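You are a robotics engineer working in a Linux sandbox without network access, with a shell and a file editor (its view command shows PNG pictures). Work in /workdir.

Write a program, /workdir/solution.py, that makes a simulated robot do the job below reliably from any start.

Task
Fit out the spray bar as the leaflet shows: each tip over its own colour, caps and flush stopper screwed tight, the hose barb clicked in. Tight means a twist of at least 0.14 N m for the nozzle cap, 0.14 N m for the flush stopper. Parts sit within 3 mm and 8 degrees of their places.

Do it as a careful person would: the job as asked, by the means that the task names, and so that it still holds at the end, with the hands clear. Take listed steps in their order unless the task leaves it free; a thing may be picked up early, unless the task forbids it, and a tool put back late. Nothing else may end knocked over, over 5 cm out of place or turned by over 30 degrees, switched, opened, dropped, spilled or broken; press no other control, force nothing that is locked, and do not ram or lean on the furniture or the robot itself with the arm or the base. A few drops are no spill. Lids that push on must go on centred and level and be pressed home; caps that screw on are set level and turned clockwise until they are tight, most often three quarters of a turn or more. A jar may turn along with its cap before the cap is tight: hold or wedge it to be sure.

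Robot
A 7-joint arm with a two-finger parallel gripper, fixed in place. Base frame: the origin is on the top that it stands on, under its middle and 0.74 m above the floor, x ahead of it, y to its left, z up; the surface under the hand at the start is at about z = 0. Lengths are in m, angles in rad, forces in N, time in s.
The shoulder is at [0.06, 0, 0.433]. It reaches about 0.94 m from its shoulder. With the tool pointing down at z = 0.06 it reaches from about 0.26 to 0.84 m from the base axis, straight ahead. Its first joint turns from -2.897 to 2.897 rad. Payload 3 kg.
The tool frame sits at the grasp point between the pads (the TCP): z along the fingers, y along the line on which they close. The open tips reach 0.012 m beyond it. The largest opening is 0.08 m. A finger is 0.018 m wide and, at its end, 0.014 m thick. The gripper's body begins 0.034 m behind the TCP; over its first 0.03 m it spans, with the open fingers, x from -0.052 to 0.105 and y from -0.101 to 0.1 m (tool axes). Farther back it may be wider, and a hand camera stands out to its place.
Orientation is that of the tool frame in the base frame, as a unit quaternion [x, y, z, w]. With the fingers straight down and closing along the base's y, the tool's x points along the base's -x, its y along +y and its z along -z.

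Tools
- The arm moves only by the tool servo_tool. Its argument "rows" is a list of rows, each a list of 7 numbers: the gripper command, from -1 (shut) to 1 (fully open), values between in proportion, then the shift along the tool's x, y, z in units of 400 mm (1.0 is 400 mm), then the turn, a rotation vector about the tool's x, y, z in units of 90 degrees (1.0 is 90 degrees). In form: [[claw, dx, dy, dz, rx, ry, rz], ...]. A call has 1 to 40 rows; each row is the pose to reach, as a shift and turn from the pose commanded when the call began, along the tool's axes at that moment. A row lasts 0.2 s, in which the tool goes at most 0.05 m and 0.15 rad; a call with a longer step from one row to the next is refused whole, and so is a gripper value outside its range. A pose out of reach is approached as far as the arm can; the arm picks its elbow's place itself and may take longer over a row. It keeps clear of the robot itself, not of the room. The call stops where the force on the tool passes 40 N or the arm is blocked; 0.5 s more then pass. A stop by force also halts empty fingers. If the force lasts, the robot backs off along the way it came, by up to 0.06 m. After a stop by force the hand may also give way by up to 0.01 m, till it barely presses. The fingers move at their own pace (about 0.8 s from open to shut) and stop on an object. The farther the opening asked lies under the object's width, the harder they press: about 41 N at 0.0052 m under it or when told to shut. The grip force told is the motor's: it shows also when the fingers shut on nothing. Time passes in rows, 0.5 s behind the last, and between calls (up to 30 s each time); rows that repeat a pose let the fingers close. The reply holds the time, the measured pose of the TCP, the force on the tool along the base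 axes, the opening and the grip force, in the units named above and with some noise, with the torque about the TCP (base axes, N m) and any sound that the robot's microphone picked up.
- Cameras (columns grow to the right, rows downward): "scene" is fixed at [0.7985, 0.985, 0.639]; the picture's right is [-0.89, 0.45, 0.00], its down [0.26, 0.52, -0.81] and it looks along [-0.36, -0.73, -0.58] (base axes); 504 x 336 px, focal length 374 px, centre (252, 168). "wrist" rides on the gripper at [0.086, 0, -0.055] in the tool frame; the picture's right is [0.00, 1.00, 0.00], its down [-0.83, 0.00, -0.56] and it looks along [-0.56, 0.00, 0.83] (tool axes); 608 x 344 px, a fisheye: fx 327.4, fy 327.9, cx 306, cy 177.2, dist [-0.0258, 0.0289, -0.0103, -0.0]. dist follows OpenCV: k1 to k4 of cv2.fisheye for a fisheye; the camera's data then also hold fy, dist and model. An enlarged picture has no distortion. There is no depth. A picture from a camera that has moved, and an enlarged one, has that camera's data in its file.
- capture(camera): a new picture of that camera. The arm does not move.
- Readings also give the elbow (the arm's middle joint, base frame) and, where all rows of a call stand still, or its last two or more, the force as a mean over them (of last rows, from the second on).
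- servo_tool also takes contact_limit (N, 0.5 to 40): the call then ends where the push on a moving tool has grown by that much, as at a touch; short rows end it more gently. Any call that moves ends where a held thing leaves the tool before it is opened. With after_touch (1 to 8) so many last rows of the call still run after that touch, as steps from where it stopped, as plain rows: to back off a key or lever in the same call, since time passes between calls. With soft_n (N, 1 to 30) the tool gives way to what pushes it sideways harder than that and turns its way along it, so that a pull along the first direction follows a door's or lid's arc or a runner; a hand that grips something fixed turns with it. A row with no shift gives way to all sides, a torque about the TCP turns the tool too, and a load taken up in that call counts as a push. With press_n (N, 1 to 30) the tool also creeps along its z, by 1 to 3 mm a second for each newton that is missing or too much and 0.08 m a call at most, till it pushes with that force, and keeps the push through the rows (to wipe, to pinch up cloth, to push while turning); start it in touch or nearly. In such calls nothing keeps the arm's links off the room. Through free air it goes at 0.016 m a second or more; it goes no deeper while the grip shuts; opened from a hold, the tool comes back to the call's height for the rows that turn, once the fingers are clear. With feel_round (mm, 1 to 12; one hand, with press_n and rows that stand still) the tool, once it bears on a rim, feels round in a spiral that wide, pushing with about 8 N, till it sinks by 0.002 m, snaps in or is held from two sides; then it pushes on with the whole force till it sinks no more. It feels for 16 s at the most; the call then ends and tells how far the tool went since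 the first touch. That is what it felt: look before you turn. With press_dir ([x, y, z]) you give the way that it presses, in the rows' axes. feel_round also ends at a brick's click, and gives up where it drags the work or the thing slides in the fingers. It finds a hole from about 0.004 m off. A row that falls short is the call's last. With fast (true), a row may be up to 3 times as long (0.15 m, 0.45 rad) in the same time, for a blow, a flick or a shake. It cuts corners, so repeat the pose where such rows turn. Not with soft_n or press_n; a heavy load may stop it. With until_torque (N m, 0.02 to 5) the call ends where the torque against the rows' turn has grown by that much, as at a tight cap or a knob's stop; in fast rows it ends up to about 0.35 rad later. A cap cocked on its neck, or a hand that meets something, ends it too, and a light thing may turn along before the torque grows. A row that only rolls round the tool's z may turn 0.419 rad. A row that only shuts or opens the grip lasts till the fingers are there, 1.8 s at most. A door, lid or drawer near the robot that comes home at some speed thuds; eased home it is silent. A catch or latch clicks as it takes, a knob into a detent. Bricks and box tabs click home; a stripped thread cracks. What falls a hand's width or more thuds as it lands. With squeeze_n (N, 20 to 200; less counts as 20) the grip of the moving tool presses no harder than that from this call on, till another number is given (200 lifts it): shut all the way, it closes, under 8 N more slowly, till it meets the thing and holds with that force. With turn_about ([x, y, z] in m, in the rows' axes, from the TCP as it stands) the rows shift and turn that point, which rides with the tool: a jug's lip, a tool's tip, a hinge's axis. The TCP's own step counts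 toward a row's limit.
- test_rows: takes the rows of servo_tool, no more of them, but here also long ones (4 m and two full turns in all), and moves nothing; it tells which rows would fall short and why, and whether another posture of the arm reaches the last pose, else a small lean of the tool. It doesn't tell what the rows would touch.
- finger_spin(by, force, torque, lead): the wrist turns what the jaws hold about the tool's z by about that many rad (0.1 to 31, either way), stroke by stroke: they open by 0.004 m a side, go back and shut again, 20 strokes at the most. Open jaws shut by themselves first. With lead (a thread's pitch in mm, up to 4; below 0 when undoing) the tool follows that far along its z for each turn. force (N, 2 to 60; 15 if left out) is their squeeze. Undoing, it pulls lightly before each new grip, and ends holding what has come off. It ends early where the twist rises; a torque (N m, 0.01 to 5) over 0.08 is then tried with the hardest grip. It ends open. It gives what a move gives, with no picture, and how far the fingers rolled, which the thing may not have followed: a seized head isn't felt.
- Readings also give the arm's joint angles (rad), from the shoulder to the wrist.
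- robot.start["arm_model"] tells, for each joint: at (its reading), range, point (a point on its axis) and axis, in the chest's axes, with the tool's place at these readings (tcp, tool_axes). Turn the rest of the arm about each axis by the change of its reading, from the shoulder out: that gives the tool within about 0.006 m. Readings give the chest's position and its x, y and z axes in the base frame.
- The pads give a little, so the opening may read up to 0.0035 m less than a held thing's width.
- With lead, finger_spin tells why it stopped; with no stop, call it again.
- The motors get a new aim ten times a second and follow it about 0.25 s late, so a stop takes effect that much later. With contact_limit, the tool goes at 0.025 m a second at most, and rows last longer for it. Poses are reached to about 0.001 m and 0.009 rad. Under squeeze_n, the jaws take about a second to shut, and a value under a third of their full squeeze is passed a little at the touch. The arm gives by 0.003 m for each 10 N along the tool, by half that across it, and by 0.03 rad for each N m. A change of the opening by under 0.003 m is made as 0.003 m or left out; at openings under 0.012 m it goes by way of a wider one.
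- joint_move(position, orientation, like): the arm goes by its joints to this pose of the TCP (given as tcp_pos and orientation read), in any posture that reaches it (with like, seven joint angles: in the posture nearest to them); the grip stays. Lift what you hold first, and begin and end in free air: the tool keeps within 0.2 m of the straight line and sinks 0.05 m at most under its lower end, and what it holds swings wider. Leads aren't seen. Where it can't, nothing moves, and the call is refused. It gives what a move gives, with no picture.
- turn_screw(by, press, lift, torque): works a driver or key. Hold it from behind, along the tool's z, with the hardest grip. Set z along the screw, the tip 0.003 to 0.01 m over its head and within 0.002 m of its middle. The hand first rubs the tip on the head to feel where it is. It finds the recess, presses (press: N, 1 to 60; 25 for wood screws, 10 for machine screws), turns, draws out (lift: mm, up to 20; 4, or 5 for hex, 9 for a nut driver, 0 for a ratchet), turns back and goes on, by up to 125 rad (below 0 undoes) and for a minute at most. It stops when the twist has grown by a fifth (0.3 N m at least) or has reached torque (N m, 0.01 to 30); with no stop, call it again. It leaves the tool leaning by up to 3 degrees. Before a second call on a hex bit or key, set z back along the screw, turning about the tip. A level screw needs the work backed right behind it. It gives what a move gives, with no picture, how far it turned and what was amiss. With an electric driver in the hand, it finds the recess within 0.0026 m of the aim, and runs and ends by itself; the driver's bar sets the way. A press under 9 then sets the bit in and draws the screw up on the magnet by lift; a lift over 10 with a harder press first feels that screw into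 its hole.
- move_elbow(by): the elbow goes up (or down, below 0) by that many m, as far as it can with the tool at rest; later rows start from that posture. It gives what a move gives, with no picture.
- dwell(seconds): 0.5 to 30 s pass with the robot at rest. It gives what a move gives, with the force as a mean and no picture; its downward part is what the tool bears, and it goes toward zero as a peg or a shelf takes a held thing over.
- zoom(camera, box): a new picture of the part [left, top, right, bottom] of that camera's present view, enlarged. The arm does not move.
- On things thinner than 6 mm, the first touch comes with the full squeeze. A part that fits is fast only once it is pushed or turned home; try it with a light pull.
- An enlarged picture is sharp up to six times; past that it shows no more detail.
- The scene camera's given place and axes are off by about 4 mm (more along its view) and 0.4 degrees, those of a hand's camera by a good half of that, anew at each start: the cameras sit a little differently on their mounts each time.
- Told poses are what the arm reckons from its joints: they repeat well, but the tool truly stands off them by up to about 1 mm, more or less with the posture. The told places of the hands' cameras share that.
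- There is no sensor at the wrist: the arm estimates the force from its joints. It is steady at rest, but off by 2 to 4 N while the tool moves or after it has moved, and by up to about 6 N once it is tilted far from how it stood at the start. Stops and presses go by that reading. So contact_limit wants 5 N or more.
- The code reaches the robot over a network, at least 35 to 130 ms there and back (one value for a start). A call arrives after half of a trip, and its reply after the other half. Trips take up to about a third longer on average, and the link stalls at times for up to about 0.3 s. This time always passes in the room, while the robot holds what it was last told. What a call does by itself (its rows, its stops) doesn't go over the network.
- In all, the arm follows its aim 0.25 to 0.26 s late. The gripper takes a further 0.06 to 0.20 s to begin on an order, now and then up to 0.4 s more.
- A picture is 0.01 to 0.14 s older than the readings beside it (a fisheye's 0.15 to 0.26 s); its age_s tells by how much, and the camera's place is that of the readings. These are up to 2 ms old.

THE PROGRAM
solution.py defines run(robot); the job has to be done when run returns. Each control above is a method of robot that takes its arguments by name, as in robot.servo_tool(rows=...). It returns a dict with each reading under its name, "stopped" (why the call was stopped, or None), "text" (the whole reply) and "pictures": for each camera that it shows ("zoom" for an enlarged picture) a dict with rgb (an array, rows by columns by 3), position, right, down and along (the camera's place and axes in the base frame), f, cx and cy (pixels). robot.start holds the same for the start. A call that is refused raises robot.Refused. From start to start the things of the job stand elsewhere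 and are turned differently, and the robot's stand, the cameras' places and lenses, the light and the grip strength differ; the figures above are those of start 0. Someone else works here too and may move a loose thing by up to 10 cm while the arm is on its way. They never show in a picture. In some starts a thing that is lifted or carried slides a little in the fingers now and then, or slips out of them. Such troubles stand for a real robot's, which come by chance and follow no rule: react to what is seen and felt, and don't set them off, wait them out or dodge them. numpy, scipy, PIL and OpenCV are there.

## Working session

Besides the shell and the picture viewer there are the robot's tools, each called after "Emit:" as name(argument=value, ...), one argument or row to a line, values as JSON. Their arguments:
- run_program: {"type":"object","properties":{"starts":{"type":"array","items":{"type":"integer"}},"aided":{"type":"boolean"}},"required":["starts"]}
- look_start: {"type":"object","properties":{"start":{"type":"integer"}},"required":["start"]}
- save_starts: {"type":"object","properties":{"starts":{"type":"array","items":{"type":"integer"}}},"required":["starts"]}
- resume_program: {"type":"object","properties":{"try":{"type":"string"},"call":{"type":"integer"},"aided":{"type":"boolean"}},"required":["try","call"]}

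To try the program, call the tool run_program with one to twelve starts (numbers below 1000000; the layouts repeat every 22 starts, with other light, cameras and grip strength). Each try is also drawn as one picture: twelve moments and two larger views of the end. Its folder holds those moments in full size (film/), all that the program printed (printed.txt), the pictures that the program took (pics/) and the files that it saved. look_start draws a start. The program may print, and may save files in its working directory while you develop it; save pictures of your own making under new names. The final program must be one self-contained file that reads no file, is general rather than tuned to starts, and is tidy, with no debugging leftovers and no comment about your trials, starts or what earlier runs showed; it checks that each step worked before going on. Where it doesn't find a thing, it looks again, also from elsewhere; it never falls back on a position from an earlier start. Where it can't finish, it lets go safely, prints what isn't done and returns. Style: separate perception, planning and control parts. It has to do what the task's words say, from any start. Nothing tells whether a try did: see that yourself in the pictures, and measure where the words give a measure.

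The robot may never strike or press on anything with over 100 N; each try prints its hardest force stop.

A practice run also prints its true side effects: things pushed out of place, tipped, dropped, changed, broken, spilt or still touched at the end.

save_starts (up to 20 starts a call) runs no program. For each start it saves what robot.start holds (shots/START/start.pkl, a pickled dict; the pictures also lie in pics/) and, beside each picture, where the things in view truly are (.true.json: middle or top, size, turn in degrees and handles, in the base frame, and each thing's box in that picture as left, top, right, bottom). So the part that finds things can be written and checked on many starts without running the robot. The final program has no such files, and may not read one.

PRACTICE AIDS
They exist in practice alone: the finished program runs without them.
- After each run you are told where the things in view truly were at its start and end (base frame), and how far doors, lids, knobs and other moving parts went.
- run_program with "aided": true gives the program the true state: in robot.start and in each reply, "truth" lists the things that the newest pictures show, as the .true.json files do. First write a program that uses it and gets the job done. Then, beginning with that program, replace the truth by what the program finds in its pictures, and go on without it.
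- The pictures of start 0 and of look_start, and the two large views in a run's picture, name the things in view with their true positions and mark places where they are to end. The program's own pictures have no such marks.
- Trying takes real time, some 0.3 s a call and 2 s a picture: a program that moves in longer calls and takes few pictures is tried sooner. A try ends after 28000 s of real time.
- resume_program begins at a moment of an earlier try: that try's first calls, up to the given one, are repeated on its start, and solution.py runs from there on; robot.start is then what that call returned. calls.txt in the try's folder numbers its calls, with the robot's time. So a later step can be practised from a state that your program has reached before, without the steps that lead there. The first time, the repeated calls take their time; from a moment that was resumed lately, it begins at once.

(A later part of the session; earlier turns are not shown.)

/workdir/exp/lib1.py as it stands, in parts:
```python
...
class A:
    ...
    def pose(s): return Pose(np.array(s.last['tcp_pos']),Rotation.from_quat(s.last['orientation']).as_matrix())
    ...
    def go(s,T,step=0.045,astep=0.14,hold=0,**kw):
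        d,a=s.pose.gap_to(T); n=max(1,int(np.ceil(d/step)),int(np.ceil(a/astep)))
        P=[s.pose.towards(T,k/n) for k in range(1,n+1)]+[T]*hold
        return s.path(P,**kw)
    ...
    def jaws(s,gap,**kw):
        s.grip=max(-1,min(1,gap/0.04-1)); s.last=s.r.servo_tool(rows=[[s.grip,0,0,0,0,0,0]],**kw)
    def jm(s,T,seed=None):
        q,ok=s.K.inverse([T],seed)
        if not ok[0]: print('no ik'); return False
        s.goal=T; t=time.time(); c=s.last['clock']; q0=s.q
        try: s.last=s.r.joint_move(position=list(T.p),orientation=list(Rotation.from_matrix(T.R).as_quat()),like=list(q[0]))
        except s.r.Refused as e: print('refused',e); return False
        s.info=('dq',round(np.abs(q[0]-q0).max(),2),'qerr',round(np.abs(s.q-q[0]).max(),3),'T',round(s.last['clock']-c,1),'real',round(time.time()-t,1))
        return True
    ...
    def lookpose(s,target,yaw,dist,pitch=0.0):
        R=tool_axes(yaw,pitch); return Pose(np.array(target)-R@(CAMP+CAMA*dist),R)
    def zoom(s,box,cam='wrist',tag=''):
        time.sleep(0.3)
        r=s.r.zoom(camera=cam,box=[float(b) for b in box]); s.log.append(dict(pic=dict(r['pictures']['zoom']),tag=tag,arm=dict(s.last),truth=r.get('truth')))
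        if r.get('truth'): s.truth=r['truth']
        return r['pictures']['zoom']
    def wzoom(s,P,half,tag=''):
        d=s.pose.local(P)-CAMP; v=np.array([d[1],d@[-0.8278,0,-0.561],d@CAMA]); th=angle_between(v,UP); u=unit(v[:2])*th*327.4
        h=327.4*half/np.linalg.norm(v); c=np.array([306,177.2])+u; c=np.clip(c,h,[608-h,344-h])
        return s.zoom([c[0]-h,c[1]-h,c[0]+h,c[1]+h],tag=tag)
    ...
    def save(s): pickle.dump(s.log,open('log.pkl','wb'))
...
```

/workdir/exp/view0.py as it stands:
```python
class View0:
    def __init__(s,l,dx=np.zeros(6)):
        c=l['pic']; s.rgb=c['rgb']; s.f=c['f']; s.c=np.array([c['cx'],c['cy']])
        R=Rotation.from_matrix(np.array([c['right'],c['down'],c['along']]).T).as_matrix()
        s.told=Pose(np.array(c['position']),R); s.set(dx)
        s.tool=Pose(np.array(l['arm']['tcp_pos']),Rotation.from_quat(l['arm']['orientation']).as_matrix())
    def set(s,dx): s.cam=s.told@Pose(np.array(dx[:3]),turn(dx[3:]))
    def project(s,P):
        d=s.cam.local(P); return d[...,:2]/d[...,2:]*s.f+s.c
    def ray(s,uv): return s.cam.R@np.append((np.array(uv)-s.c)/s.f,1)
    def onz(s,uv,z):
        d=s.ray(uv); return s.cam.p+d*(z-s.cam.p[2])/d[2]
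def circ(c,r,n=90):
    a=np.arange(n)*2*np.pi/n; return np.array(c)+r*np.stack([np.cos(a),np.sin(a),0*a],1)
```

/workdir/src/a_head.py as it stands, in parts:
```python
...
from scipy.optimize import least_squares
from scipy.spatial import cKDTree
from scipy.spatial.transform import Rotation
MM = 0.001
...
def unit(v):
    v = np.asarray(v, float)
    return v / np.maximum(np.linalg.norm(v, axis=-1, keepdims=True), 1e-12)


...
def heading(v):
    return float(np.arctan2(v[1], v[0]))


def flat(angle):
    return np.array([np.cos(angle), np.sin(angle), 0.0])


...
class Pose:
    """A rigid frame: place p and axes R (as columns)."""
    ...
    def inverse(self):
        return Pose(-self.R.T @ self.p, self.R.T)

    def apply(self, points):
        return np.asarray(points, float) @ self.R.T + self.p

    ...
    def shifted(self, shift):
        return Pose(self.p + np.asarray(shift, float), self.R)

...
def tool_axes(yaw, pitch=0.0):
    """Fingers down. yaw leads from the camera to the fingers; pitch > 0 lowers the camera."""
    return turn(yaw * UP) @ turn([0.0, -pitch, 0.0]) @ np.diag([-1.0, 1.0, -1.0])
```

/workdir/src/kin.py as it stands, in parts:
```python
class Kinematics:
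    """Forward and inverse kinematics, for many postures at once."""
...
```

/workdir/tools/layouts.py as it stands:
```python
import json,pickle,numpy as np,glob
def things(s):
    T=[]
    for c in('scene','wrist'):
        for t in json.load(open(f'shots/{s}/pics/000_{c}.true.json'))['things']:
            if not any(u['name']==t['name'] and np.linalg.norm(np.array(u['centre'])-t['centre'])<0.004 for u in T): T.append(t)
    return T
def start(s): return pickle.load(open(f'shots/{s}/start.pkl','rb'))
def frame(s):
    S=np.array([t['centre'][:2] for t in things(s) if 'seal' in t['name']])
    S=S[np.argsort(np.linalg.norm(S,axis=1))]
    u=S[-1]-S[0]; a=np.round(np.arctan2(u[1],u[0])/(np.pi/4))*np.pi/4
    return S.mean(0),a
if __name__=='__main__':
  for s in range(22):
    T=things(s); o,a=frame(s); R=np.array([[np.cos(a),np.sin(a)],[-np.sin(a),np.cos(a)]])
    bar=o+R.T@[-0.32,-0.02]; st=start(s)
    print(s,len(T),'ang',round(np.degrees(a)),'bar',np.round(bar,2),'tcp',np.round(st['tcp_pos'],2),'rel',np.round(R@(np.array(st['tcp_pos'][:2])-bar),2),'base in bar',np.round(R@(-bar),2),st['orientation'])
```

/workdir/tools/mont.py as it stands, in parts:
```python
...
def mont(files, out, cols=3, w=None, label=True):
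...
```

View /tmp/m.png

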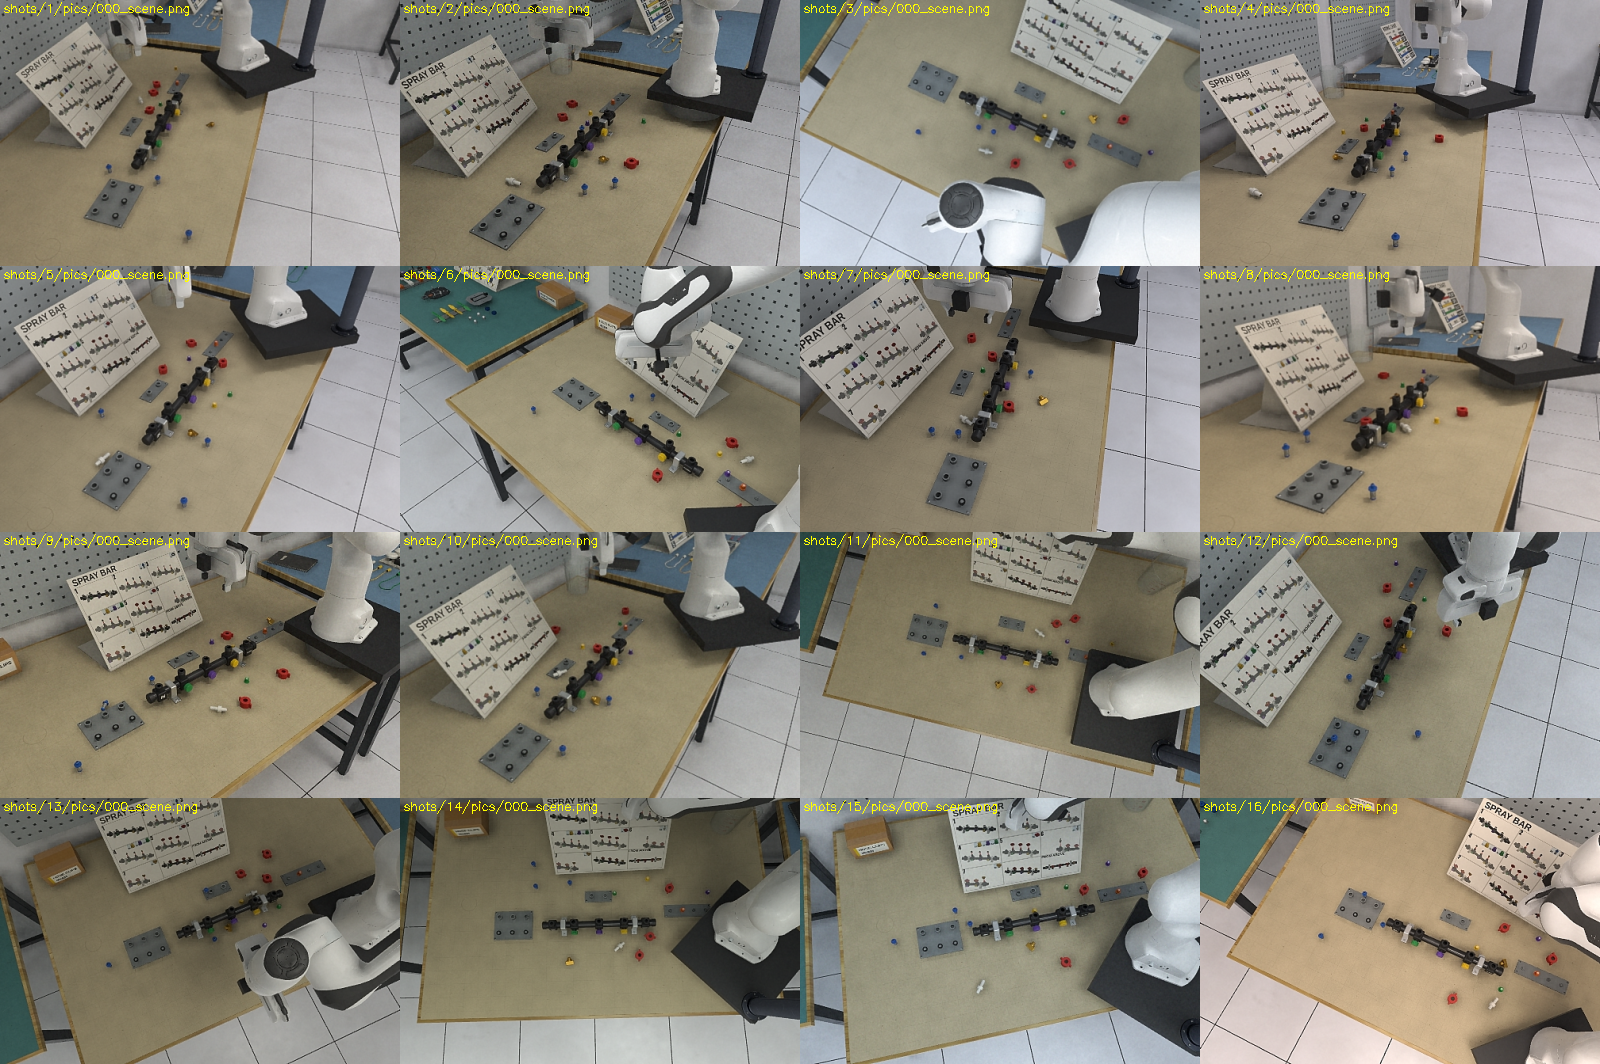

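```bash
cd /workdir && export PYTHONPATH=$PYTHONPATH:.; python3 - <<'E'
import re
s=open('tools/layouts.py').read()
s=s.replace("    S=S[np.argsort","    if len(S)<3: return None,None\n    S=S[np.argsort").replace("o,a=frame(s); R","o,a=frame(s)\n    if o is None: print(s,len(T),np.round(start(s)['tcp_pos'],2),[(t['name'][:12],t['centre'][:2]) for t in T if 'orange' in t['name'] or 'leaf' in t['name']]); continue\n    R")
open('tools/layouts.py','w').write(s)
E
python3 tools/layouts.py; python3 - <<'E'
import pickle
s=pickle.load(open('/workdir/shots/3/start.pkl','rb'))
print(s.keys()); print(s['text'][:1500])
E
```

```text
0 16 ang 45 bar [0.43 0.27] tcp [0.35 0.22 0.37] rel [-0.1   0.02] base in bar [-0.5   0.11] [0.0, 1.0, 0.0, 0.0]
1 16 ang 45 bar [0.47 0.17] tcp [0.5  0.06 0.29] rel [-0.06 -0.1 ] base in bar [-0.45  0.22] [0.001, 1.0, 0.0, 0.0]
2 16 ang 0 bar [ 0.45 -0.21] tcp [ 0.37 -0.32  0.27] rel [-0.08 -0.11] base in bar [-0.45  0.21] [0.0, 1.0, 0.0, 0.0]
3 11 [0.27 0.41 0.31] []
4 14 ang 45 bar [0.47 0.17] tcp [0.33 0.24 0.36] rel [-0.05  0.15] base in bar [-0.45  0.22] [0.0, 1.0, 0.0, 0.0]
5 16 ang 45 bar [0.43 0.27] tcp [0.44 0.21 0.34] rel [-0.04 -0.04] base in bar [-0.5   0.11] [0.001, 1.0, 0.001, 0.001]
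6 15 ang 45 bar [0.43 0.27] tcp [0.49 0.27 0.27] rel [ 0.04 -0.04] base in bar [-0.5   0.11] [-0.001, 1.0, 0.0, 0.0]
7 15 ang 0 bar [ 0.4  -0.16] tcp [ 0.43 -0.23  0.29] rel [ 0.03 -0.06] base in bar [-0.4   0.16] [0.0, 1.0, 0.0, 0.0]
8 15 ang 45 bar [0.51 0.2 ] tcp [0.51 0.24 0.27] rel [0.03 0.03] base in bar [-0.5   0.22] [0.001, 1.0, 0.0, -0.001]
9 16 ang 0 bar [ 0.45 -0.16] tcp [ 0.38 -0.21  0.29] rel [-0.07 -0.04] base in bar [-0.45  0.16] [0.0, 1.0, 0.0, 0.0]
10 16 ang 45 bar [0.51 0.2 ] tcp [0.45 0.07 0.32] rel [-0.13 -0.05] base in bar [-0.5   0.22] [0.001, 1.0, 0.002, -0.002]
11 11 [ 0.35 -0.43  0.3 ] [('leaflet', [0.443, -0.41])]
12 13 ang -45 bar [ 0.27 -0.43] tcp [ 0.41 -0.26  0.27] rel [-0.03  0.22] base in bar [-0.5   0.11] [-0.001, 1.0, 0.0, 0.0]
13 14 ang 0 bar [ 0.4  -0.21] tcp [0.48 0.06 0.3 ] rel [0.08 0.27] base in bar [-0.4   0.21] [0.001, 1.0, 0.0, 0.0]
14 16 ang 45 bar [0.4  0.31] tcp [0.48 0.01 0.35] rel [-0.15 -0.27] base in bar [-0.5   0.07] [0.0, 1.0, 0.0, 0.0]
15 16 ang 45 bar [0.4 0.1] tcp [ 0.55 -0.08  0.29] rel [-0.02 -0.23] base in bar [-0.35  0.22] [0.0, 1.0, 0.0, 0.0]
16 15 [ 0.42 -0.06  0.34] [('leaflet', [0.611, -0.153]), ('orange nozzl', [0.284, -0.091])]
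17 14 ang 45 bar [0.47 0.17] tcp [0.38 0.32 0.3 ] rel [0.05 0.17] base in bar [-0.45  0.22] [0.001, 1.0, 0.001, 0.0]
18 15 ang 0 bar [ 0.5  -0.21] tcp [ 0.43 -0.08  0.34] rel [-0.07  0.13] base in bar [-0.5   0.21] [0.001, 1.0, 0.002, 0.001]
19 14 ang 45 bar [0.4  0.17] tcp [0.51 0.09 0.37] rel [ 0.02 -0.13] base in bar [-0.4   0.17] [0.0, 1.0, 0.0, 0.0]
20 16 ang 45 bar [0.51 0.2 ] tcp [ 0.45 -0.12  0.28] rel [-0.27 -0.19] base in bar [-0.5   0.22] [0.0, 1.0, 0.0, 0.0]
21 15 [ 0.41 -0.14  0.29] [('orange nozzl', [0.32, -0.055]), ('leaflet', [0.745, -0.015])]
dict_keys(['stopped', 'text', 'clock', 'tcp_pos', 'orientation', 'wrist_force', 'moment', 'finger_gap', 'finger_force', 'joint angles', 'elbow', 'chest position', 'chest axes', 'pictures', 'arm_model'])
clock: 0.0
tcp_pos: [0.2657, 0.4065, 0.307]
orientation: [0.001, 1.0, 0.0, 0.001]
wrist_force: [0.0, 0.0, 0.0]
moment: [0.0, 0.0, 0.0]
finger_gap: 0.08
finger_force: 0.0
joint angles: [1.049, -0.08, 0.054, 2.522, 0.005, 0.698, 1.1]
elbow: [0.085, 0.0519, 0.7551]
chest position: [-0.0002, 0.0002, 0.4331]
chest axes: [[1.0, 0.0, 0.0], [0.0, 1.0, 0.0], [0.0, 0.0, 1.0]]
```

```bash
cd /workdir && cat > src/b_shapes.py <<'E'


# ---------------------------------------------------------------------------- shapes

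class Piece:
    """A convex lump of one colour; corners are given in mm."""

    def __init__(self, corners, paint):
        hull = ConvexHull(np.asarray(corners, float) * MM)
        self.points = hull.points[hull.vertices]
        self.planes = np.unique(np.round(hull.equations, 6), axis=0)
        self.paint = paint

    def entry(self, origin, rays):
        """How far along each ray the piece begins; infinite where the ray misses it."""
        slope = rays @ self.planes[:, :3].T
        far = -(self.planes[:, :3] @ origin + self.planes[:, 3]) / np.where(slope == 0, 1e-12, slope)
        enter = np.where(slope < 0, far, 0).max(1)
        leave = np.where(slope >= 0, far, np.inf).min(1)
        return np.where(enter < leave, enter, np.inf)


def ring(radius, height, count=40):
    angle = np.arange(count) * 2 * np.pi / count
    return np.stack([radius * np.cos(angle), radius * np.sin(angle), np.full(count, height)], 1)


def lathe(paint, *profile):
    return Piece(np.vstack([ring(radius, height) for radius, height in profile]), paint)


def corners(x, y, z):
    return np.array([[a, b, c] for a in x for b in y for c in z], float)


def slab(paint, x, y, z, rounding):
    inner = corners(*[(low + rounding, high - rounding) for low, high in (x, y, z)])
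    ball = rounding * unit([p for p in corners(*[(-1, 0, 1)] * 3) if p.any()])
    return Piece((inner[:, None] + ball).reshape(-1, 3), paint)
E
sed -i 's/from scipy.spatial import cKDTree/from scipy.spatial import ConvexHull/' src/a_head.py
export PYTHONPATH=$PYTHONPATH:.; cat > /tmp/f.py <<'E'
import pickle
exec(open('src/a_head.py').read()+open('src/b_shapes.py').read()+open('exp/view0.py').read())
from tools.mont import mont
L=pickle.load(open('runs/007_start0/log.pkl','rb'))[:4]+[l for l in pickle.load(open('runs/008_start0/log.pkl','rb')) if 'held' in l['tag']][:2]
ims=[]
for l in L:
    v=View0(l,np.array([0.0018,0.0014,-0.0002,-0.0011,-0.0007,-0.0002])); im=v.rgb[...,::-1].copy(); g=l['arm']['finger_gap']/2*1000
    print(l['tag'],g,im.shape,v.f,v.c)
    tool=v.tool.shifted(-np.array([0.0005,0.0007,-0.0003]))
    for s in(1,-1):
        for P,c in((corners((-9,9),(0,14),(-6,12)),(0,255,0)),(np.vstack([corners((-9,9),(5,14),(12,)),corners((-10.5,10.5),(5,27),(-20,)),corners((-10.5,10.5),(0,27),(-35,))]),(0,0,255))):
            P=(P+[0,g,0])*[1,s,1]*MM; uv=v.project(tool.apply(P)); cv2.polylines(im,[cv2.convexHull(uv.astype(np.int32))],True,c,1)
    ims.append(im)
mont(ims,'/tmp/m.png',3,0)
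E
python3 /tmp/f.py
```

```text
hand 40.0 (336, 504, 3) 1155.0 [200.3 155.2]
hand 40.0 (336, 504, 3) 1155.0 [200.3 156.1]
hand 40.0 (336, 504, 3) 1153.9 [202.4 156.3]
hand 40.0 (336, 504, 3) 1153.9 [200.7 157.2]
strainer held 3.25 (608, 608, 3) 1161.2 [310.5 -47.9]
seal held 8.0 (608, 608, 3) 1166.2 [308.8 -53.8]
```

View /tmp/m.png

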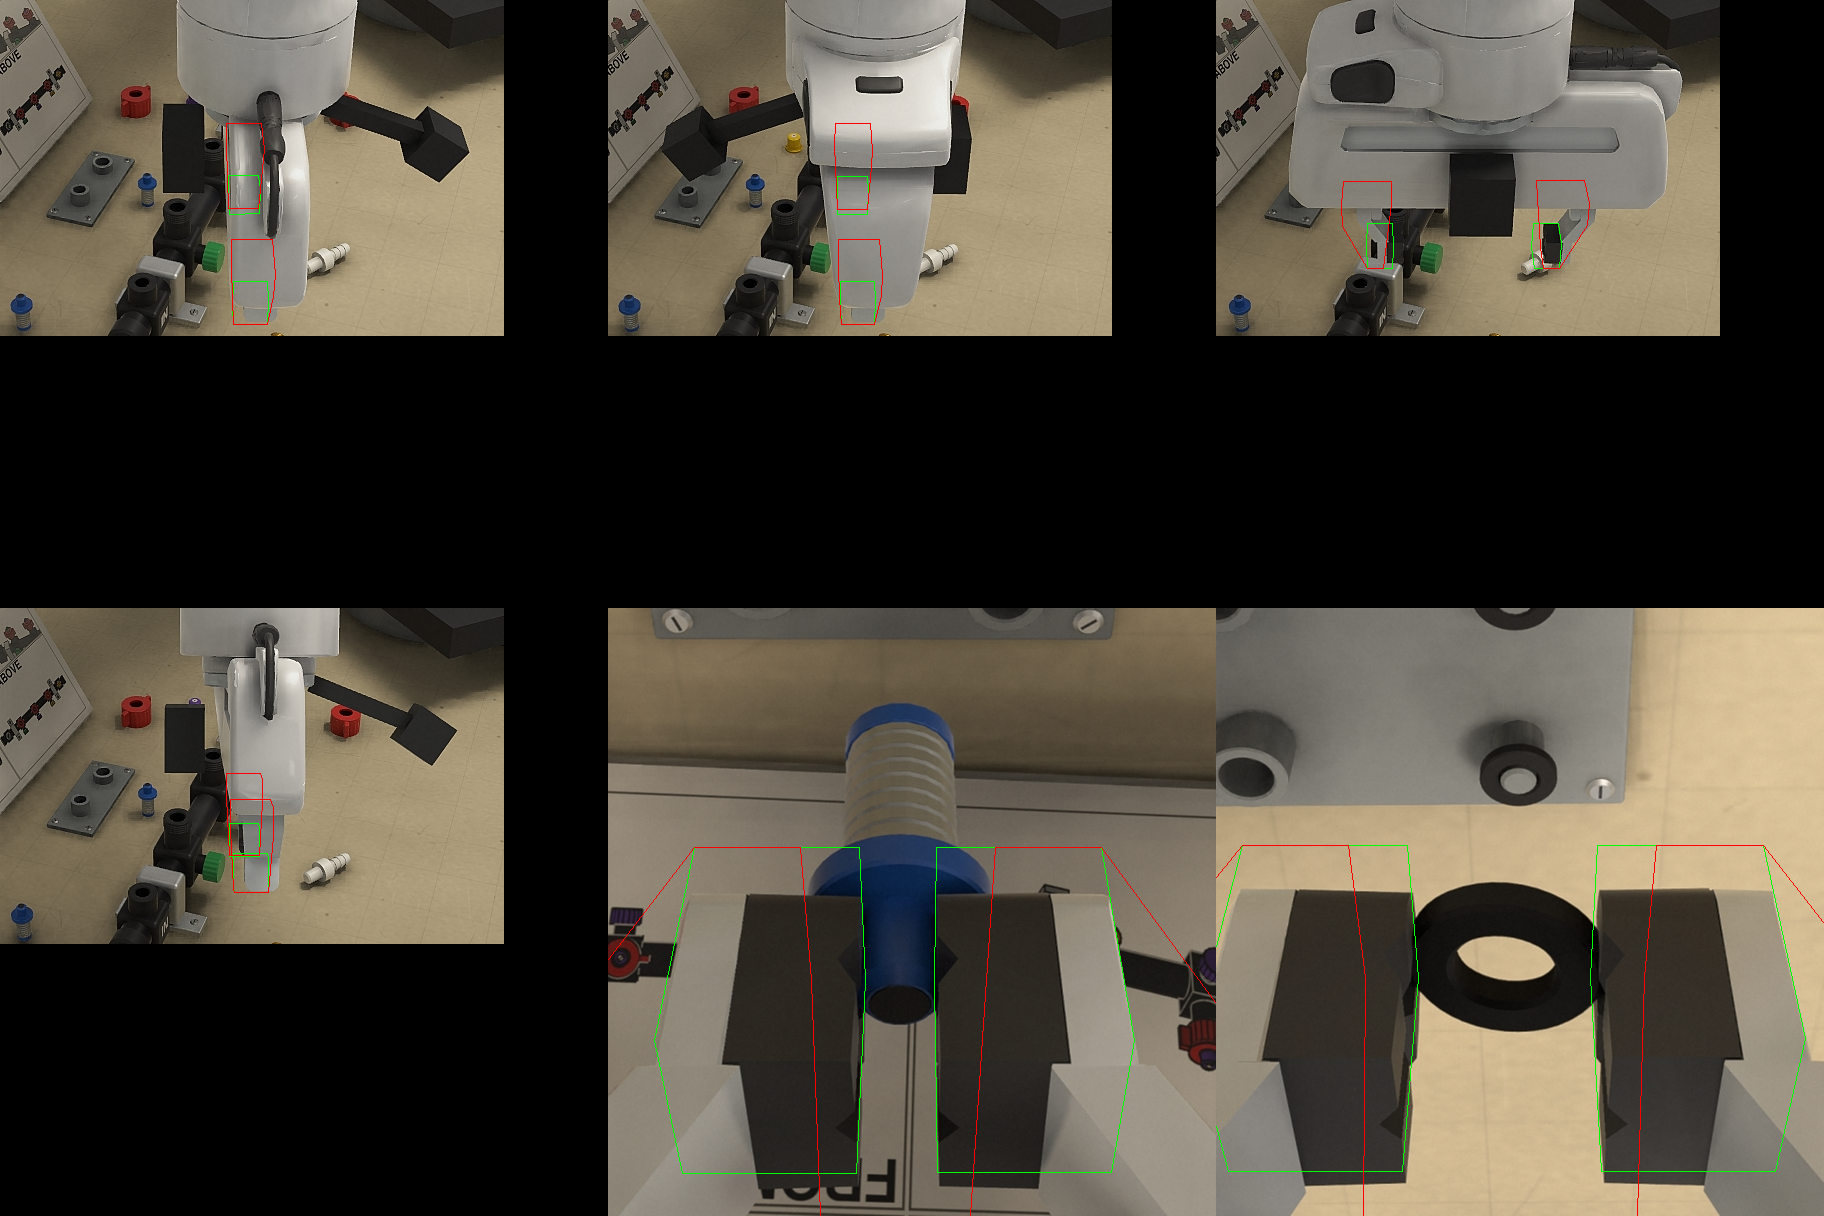

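```bash
cd /workdir && cat > exp/e6.py <<'E'
def run(robot):
    a=A(robot); a.K=Kinematics(robot.start); seen=[]
    def note():
        for t in a.truth or []:
            if not any(u['name']==t['name'] and np.linalg.norm(np.array(u['centre'])-t['centre'])<0.004 for u in seen): seen.append(t)
    note()
    a.go(Pose(np.array([*a.pose.p[:2],0.42]),a.pose.R)); az=heading(a.pose.p-[0.06,0,0])
    def station(P,dist,yaws,pitches=(-34,-22,-10,2)):
        C=[(y,p) for y in yaws for p in pitches]; T=[a.lookpose(P,y,dist,np.radians(p)) for y,p in C]
        q,ok=a.K.inverse(T,margin=0.15)
        cost=[abs(p+34)/20+0.3*np.abs(qq-a.q).max()+(0 if o and t.p[2]>0.31 and np.hypot(t.p[0]-0.06,t.p[1])>0.22 else 99) for (y,p),qq,o,t in zip(C,q,ok,T)]
        k=int(np.argmin(cost)); print('station',np.round(P,2),C[k],cost[k]); 
        if cost[k]<50: a.jm(T[k],q[k])
    station(np.array([0.06,0,0])+0.42*flat(az),0.6,[az+np.pi,az+np.pi-0.3])
    for box in([0,0,344,344],[264,0,608,344],[132,0,476,344]): a.zoom(box,tag='over'); note()
    S=np.array([t['centre'] for t in seen if 'seal' in t['name']]); O=[np.array(t['centre']) for t in seen if 'orange' in t['name']]
    if len(S)>=2:
        S=S[np.argsort(np.linalg.norm(S,axis=1))]; ang=np.round(heading(S[-1]-S[0])/(np.pi/4))*np.pi/4; bar=S.mean(0)-0.32*flat(ang)-0.02*flat(ang+np.pi/2); bar[2]=0
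    else:
        print('no seals',[t['name'] for t in seen]); c=np.mean([t['centre'] for t in seen if 'leaflet' not in t['name']],0); ang=np.round((heading(c)+0.3)/(np.pi/4))*np.pi/4; bar=c*[1,1,0]
    done=set()
    for u in(0,0.28,-0.26):
        P=bar+u*flat(ang)-0.02*flat(ang+np.pi/2)
        station(P,0.46,ang+np.arange(8)*np.pi/4); a.zoom([132,0,476,344],tag='survey'); note()
        for i,t in enumerate(seen):
            if i in done or 'leaflet' in t['name'] or np.linalg.norm(np.array(t['centre'])-P)>0.21: continue
            key=t['name'] if 'strainer' not in t['name'] and 'cap' not in t['name'] else i
            if key in done: continue
            done|={i,key}; a.wzoom(np.array(t['centre']),0.055,tag=t['name'])
    a.log.append(dict(tag='all',truth=seen,bar=bar,ang=ang,start={k:v for k,v in robot.start.items()})); a.save()
E
cat src/a_head.py src/kin.py exp/lib1.py exp/e6.py > solution.py
```

```text
(no output)
```

Emit:
run_program(
  starts=[22,25,33],
  aided=true,
)

```text
start 22: the program ran to its end; ended at 21 s after 24 calls; force stops 0; side effects: none; picture: runs/012_start22/film.png
truly, at the start (base frame, m): nozzle strainer middle [0.694, 0.371, 0.017], turned -89.0 degrees; rubber seal middle [0.682, 0.548, 0.017], turned -135.0 degrees; green nozzle tip middle [0.196, -0.02, 0.013], turned 160.0 degrees; nozzle strainer middle [0.632, 0.335, 0.017], turned 43.0 degrees; rubber seal middle [0.647, 0.513, 0.017], turned -135.0 degrees; purple nozzle tip middle [0.368, 0.1, 0.008], turned -150.0 degrees; nozzle strainer middle [0.48, 0.233, 0.017], turned 108.0 degrees; rubber seal middle [0.612, 0.477, 0.017], turned -135.0 degrees; yellow nozzle tip middle [0.41, 0.168, 0.008], turned 42.0 degrees; nozzle cap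 middle [0.253, -0.091, 0.01], turned 83.0 degrees; nozzle cap middle [0.246, 0.192, 0.01], turned -120.0 degrees; nozzle cap middle [0.427, 0.087, 0.01], turned 28.0 degrees; hose barb middle [0.38, 0.376, 0.009], turned -170.0 degrees; flush stopper middle [0.473, 0.451, 0.008], turned 131.0 degrees; measuring jug middle [0.354, -0.382, 0.073], turned -152.0 degrees; orange nozzle tip middle [0.249, 0.016, 0.019], turned -135.0 degrees
truly, at the end (base frame, m): nozzle strainer middle [0.694, 0.371, 0.017], turned -89.0 degrees; rubber seal middle [0.682, 0.548, 0.017], turned -135.0 degrees; green nozzle tip middle [0.196, -0.02, 0.013], turned 160.0 degrees; nozzle strainer middle [0.632, 0.335, 0.017], turned 43.0 degrees; rubber seal middle [0.647, 0.513, 0.017], turned -135.0 degrees; purple nozzle tip middle [0.368, 0.1, 0.008], turned -150.0 degrees; nozzle strainer middle [0.48, 0.233, 0.017], turned 108.0 degrees; rubber seal middle [0.612, 0.477, 0.017], turned -135.0 degrees; yellow nozzle tip middle [0.41, 0.168, 0.008], turned 42.0 degrees; nozzle cap middle [0.253, -0.091, 0.01], turned 83.0 degrees; nozzle cap middle [0.246, 0.192, 0.01], turned -120.0 degrees; nozzle cap middle [0.427, 0.087, 0.01], turned 28.0 degrees; hose barb middle [0.38, 0.376, 0.009], turned -170.0 degrees; flush stopper middle [0.473, 0.451, 0.008], turned 131.0 degrees; orange nozzle tip middle [0.249, 0.016, 0.019], turned -135.0 degrees
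station [ 0.46 -0.12  0.  ] (2.5572459133517564, -34) 0.7832346157091913
station [0.45 0.26 0.  ] (np.float64(3.141592653589793), -34) 0.2579363307489774
station [0.65 0.46 0.  ] (np.float64(3.141592653589793), -34) 0.28347256982003416
station [0.27 0.07 0.  ] (np.float64(1.5707963267948966), -34) 0.374895036413269

start 25: the program ran to its end; ended at 22 s after 24 calls; force stops 0; side effects: none; picture: runs/012_start25/film.png
truly, at the start (base frame, m): nozzle strainer middle [0.578, 0.519, 0.017], turned 98.0 degrees; green nozzle tip middle [0.482, 0.04, 0.008], turned -177.0 degrees; nozzle strainer middle [0.525, 0.326, 0.017], turned 85.0 degrees; purple nozzle tip middle [0.256, -0.178, 0.008], turned 99.0 degrees; nozzle strainer middle [0.494, 0.285, 0.017], turned -125.0 degrees; yellow nozzle tip middle [0.49, 0.104, 0.008], turned -173.0 degrees; nozzle cap middle [0.372, 0.254, 0.01], turned 111.0 degrees; nozzle cap middle [0.311, 0.089, 0.01], turned -127.0 degrees; nozzle cap middle [0.388, -0.137, 0.01], turned -83.0 degrees; hose barb middle [0.444, 0.331, 0.009], turned 56.0 degrees; flush stopper middle [0.426, -0.048, 0.008], turned -171.0 degrees
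truly, at the end (base frame, m): nozzle strainer middle [0.578, 0.519, 0.017], turned 98.0 degrees; green nozzle tip middle [0.482, 0.04, 0.008], turned -177.0 degrees; nozzle strainer middle [0.525, 0.326, 0.017], turned 85.0 degrees; purple nozzle tip middle [0.256, -0.178, 0.008], turned 99.0 degrees; nozzle strainer middle [0.494, 0.285, 0.017], turned -125.0 degrees; yellow nozzle tip middle [0.49, 0.104, 0.008], turned -173.0 degrees; nozzle cap middle [0.372, 0.254, 0.01], turned 111.0 degrees; nozzle cap middle [0.311, 0.089, 0.01], turned -127.0 degrees; nozzle cap middle [0.388, -0.137, 0.01], turned -83.0 degrees; hose barb middle [0.444, 0.331, 0.009], turned 56.0 degrees; flush stopper middle [0.426, -0.048, 0.008], turned -171.0 degrees; orange nozzle tip middle [0.32, -0.055, 0.019], turned -135.0 degrees; leaflet middle [0.663, -0.083, 0.133], turned -138.0 degrees
station [0.09 0.42 0.  ] (4.334358436538535, -34) 1.2072465292603756
station [0.52 0.19 0.  ] (np.float64(3.9269908169872414), -34) 0.2855220000000001
station [0.72 0.39 0.  ] (np.float64(3.141592653589793), -34) 0.42145719708641455
station [0.34 0.   0.  ] (np.float64(1.5707963267948966), -34) 0.360004503707919

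start 33: the program ran to its end; ended at 18 s after 24 calls; force stops 0; side effects: none; picture: runs/012_start33/film.png
truly, at the start (base frame, m): nozzle strainer middle [0.758, -0.177, 0.017], turned 71.0 degrees; green nozzle tip middle [0.278, -0.1, 0.008], turned 146.0 degrees; nozzle strainer middle [0.755, 0.019, 0.017], turned 35.0 degrees; purple nozzle tip middle [0.22, -0.161, 0.008], turned -95.0 degrees; nozzle strainer middle [0.609, -0.001, 0.017], turned 90.0 degrees; yellow nozzle tip middle [0.043, -0.193, 0.008], turned 152.0 degrees; nozzle cap middle [0.317, 0.057, 0.01], turned -175.0 degrees; nozzle cap middle [0.277, -0.219, 0.01], turned 4.0 degrees; nozzle cap middle [0.21, -0.256, 0.01], turned 27.0 degrees; hose barb middle [0.333, -0.168, 0.009], turned -27.0 degrees; flush stopper middle [0.447, 0.068, 0.008], turned -117.0 degrees; leaflet middle [0.443, -0.41, 0.133], turned 179.0 degrees; orange nozzle tip middle [0.137, -0.115, 0.019], turned 180.0 degrees
truly, at the end (base frame, m): nozzle strainer middle [0.758, -0.177, 0.017], turned 71.0 degrees; green nozzle tip middle [0.278, -0.1, 0.008], turned 146.0 degrees; nozzle strainer middle [0.755, 0.019, 0.017], turned 35.0 degrees; rubber seal middle [0.77, -0.045, 0.017], turned -180.0 degrees; purple nozzle tip middle [0.22, -0.161, 0.008], turned -95.0 degrees; nozzle strainer middle [0.609, -0.001, 0.017], turned 90.0 degrees; rubber seal middle [0.72, -0.045, 0.017], turned -180.0 degrees; yellow nozzle tip middle [0.043, -0.193, 0.008], turned 152.0 degrees; nozzle cap middle [0.317, 0.057, 0.01], turned -175.0 degrees; nozzle cap middle [0.277, -0.219, 0.01], turned 4.0 degrees; nozzle cap middle [0.21, -0.256, 0.01], turned 27.0 degrees; hose barb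 middle [0.333, -0.168, 0.009], turned -27.0 degrees; flush stopper middle [0.447, 0.068, 0.008], turned -117.0 degrees; leaflet middle [0.443, -0.41, 0.133], turned 179.0 degrees; orange nozzle tip middle [0.137, -0.115, 0.019], turned 180.0 degrees
station [ 0.37 -0.29  0.  ] (2.0852919378887567, -34) 0.543122964059909
station [ 0.45 -0.08  0.  ] (np.float64(1.5707963267948966), -34) 0.44895083267681235
station [ 0.73 -0.08  0.  ] (np.float64(2.356194490192345), -34) 0.21272593457679434
station [ 0.19 -0.08  0.  ] (np.float64(2.356194490192345), 2) 2.1902731731928466
```

```bash
cd /workdir; ls runs
```

```text
002_start1
004_start0
005_start0
006_start0
007_start0
008_start0
009_start0
010_start0
011_start0
012_start22
012_start25
012_start33
```

```bash
cd /workdir && export PYTHONPATH=$PYTHONPATH:.; python3 - <<'E'
import pickle,cv2,numpy as np
from tools.mont import mont
ims=[]
for r in('012_start22','012_start33'):
    L=pickle.load(open(f'runs/{r}/log.pkl','rb'))
    print([(l['tag'],l['pic']['rgb'].shape,round(l['pic']['f'])) for l in L[:5]])
    ims+=[l['pic']['rgb'][...,::-1].copy() for l in L if l['tag'] in('over','survey')]
mont(ims,'/tmp/m.png',3,560)
E
```

```text
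[('over', (608, 608, 3), 332), ('over', (608, 608, 3), 337), ('over', (608, 608, 3), 460), ('survey', (608, 608, 3), 460), ('nozzle strainer', (608, 608, 3), 2133)]
[('over', (608, 608, 3), 332), ('over', (608, 608, 3), 337), ('over', (608, 608, 3), 460), ('survey', (608, 608, 3), 460), ('green nozzle tip', (608, 608, 3), 2264)]
```

View /tmp/m.png

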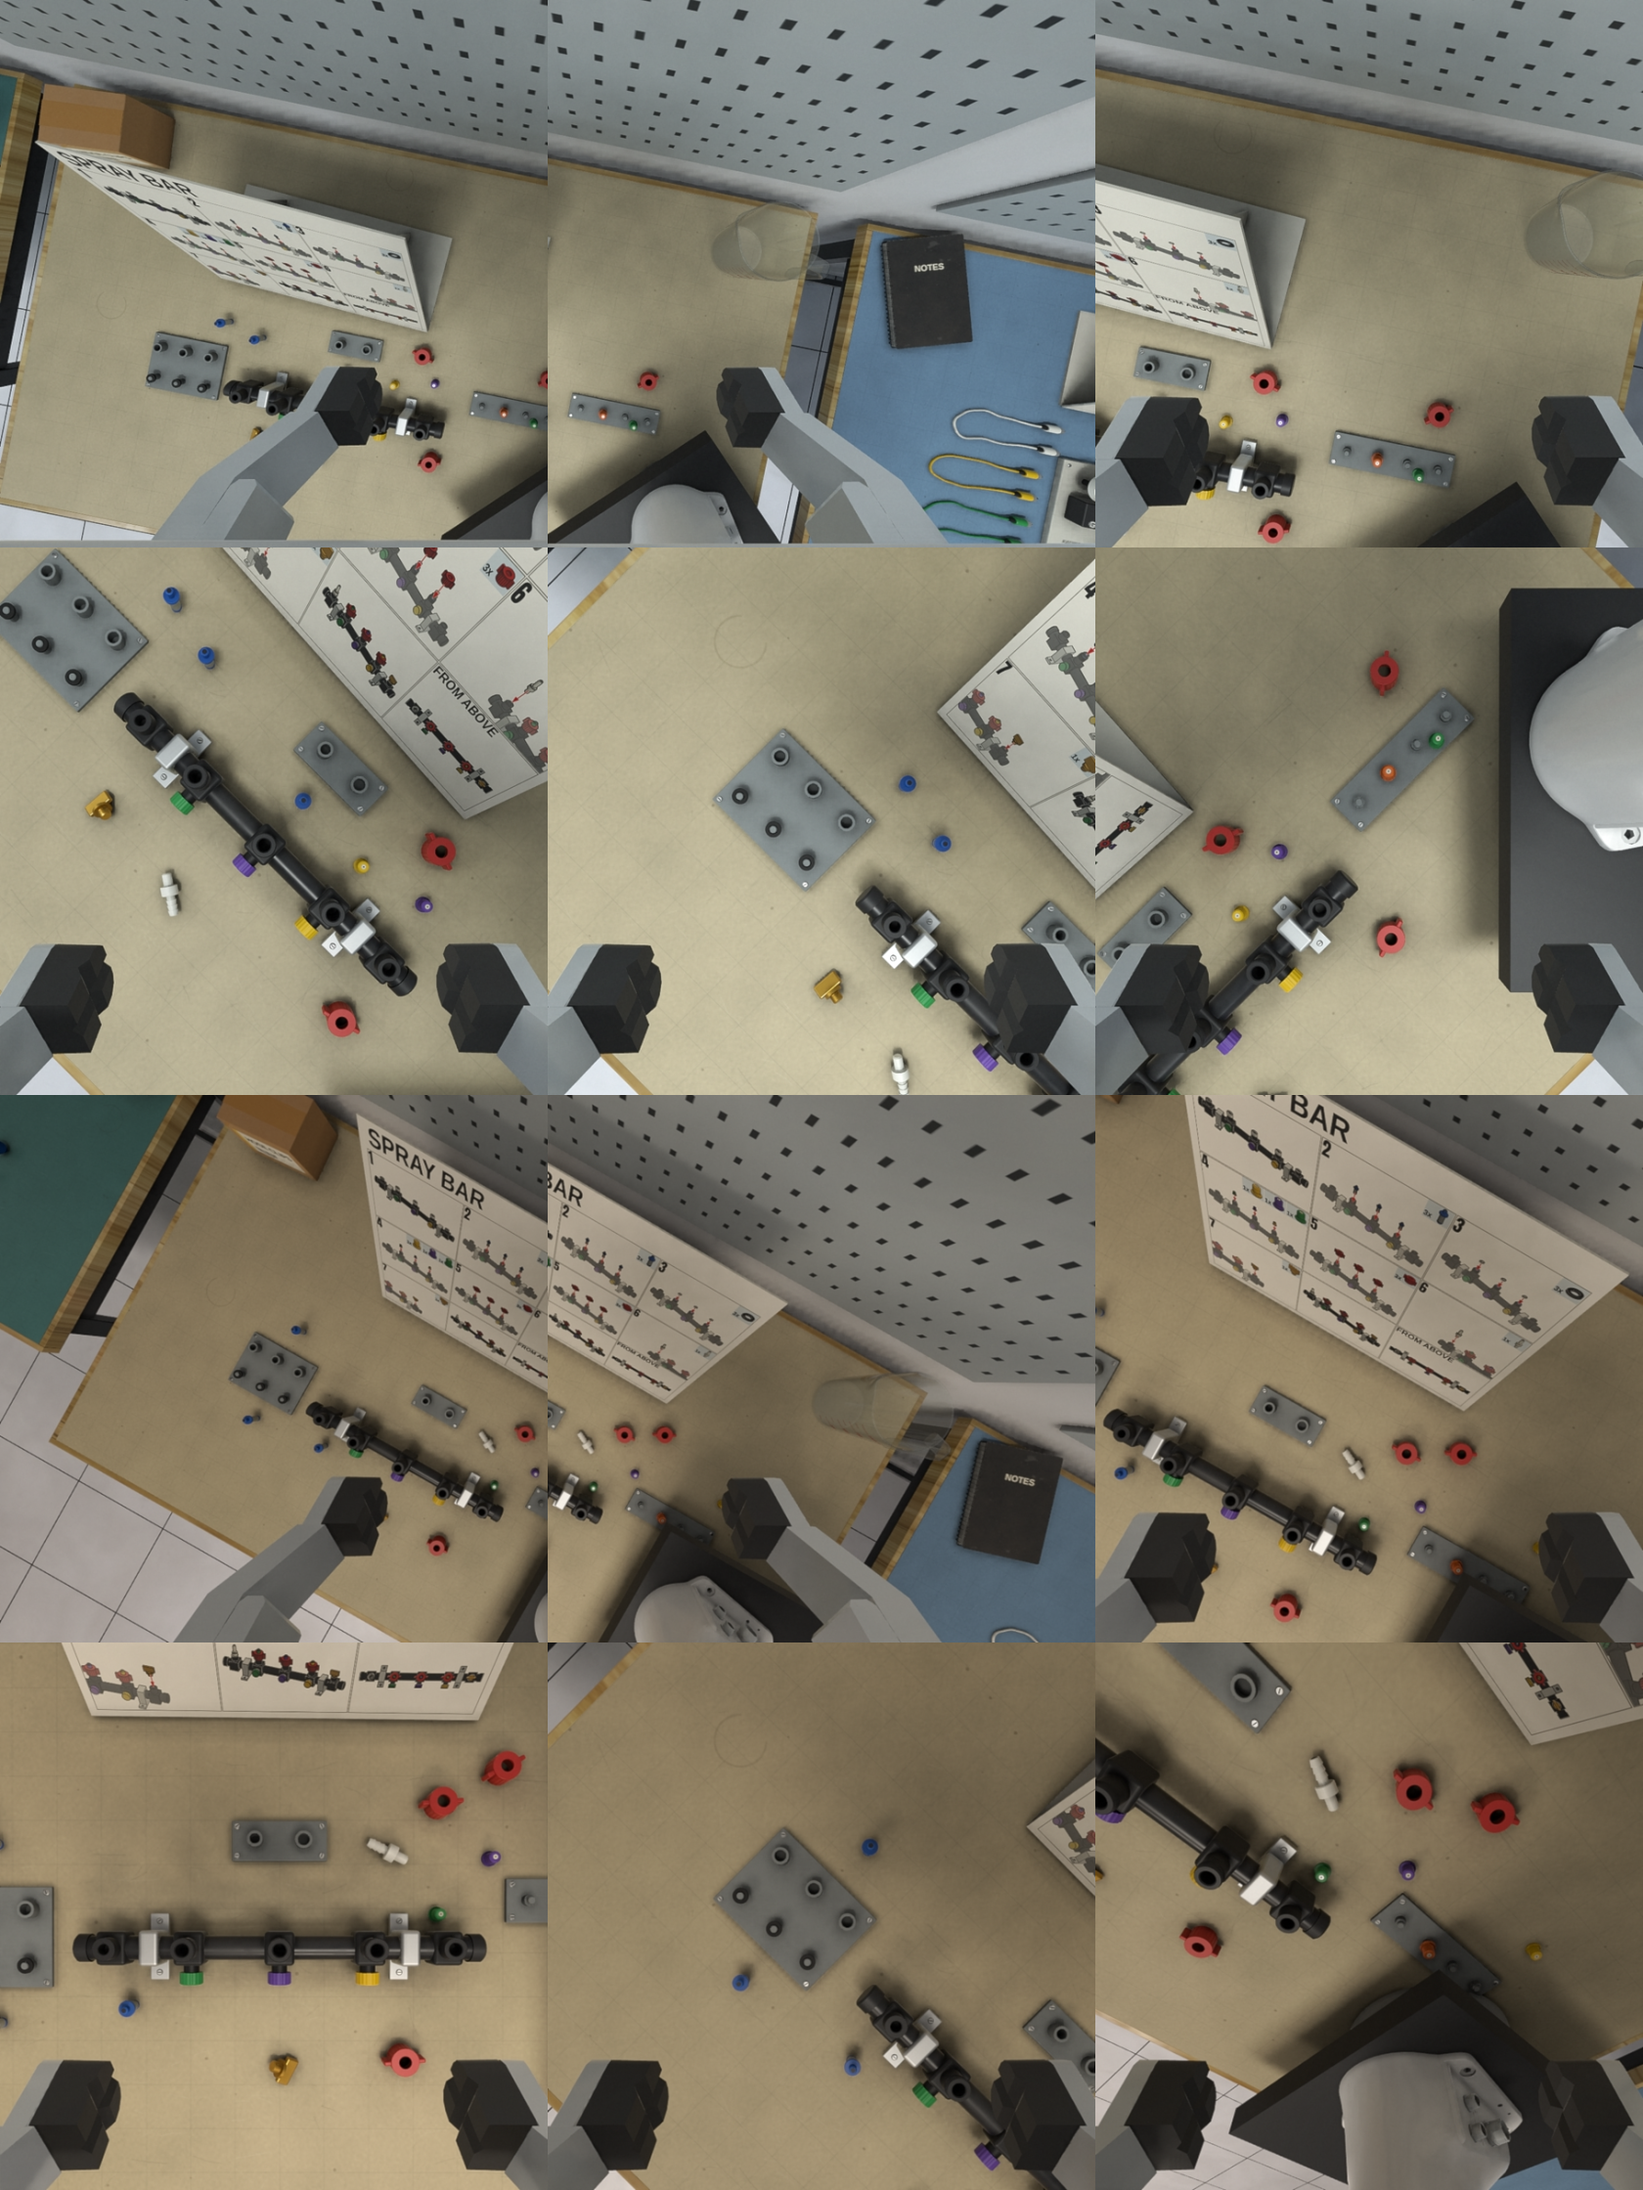

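```bash
cd /workdir && python3 - <<'E'
s=open('exp/e6.py').read()
s=s.replace("az=heading(a.pose.p-[0.06,0,0])","a.jaws(0.01)")
s=s.replace("station(np.array([0.06,0,0])+0.42*flat(az),0.6,[az+np.pi,az+np.pi-0.3])","station(np.array([0.45,0,0]),0.62,[np.pi])")
s=s.replace("([0,0,344,344],[264,0,608,344],[132,0,476,344]): a.zoom(box,tag='over'); note()","([0,0,344,344],[264,0,608,344]): a.zoom(box,tag='over'); note()\n    a.jaws(0.08)")
s=s.replace("print('station',np.round(P,2),C[k],cost[k]); ","")
s=s.replace("print('no seals',[t['name'] for t in seen]); ","")
s=s.replace("    a.log.append(dict(tag='all'","""    S=np.array([t['centre'] for t in seen if 'seal' in t['name']])
    if len(S)==3:
        S=S[np.argsort(np.linalg.norm(S,axis=1))]; ang=np.round(heading(S[-1]-S[0])/(np.pi/4))*np.pi/4; bar=S.mean(0)-0.32*flat(ang)-0.02*flat(ang+np.pi/2); bar[2]=0
        a.jaws(0.06); a.jm(Pose(bar+[0,0,0.33],tool_axes(ang+np.pi/2)))
        for u,y,p in((0,90,-30),(0,180,-10),(0,0,10),(0,-90,-10),(0.168,0,-15),(-0.168,0,-15)):
            P=bar+u*flat(ang)+[0,0,0.077 if u==0 else 0.064]
            if a.jm(a.lookpose(P,ang+np.radians(y),0.18,np.radians(p))): a.wzoom(P,0.03,tag='port %g'%u)
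    else: print('seals',len(S))
    a.log.append(dict(tag='all'""")
open('exp/e6.py','w').write(s)
E
cat src/a_head.py src/kin.py exp/lib1.py exp/e6.py > solution.py
```

```text
(no output)
```

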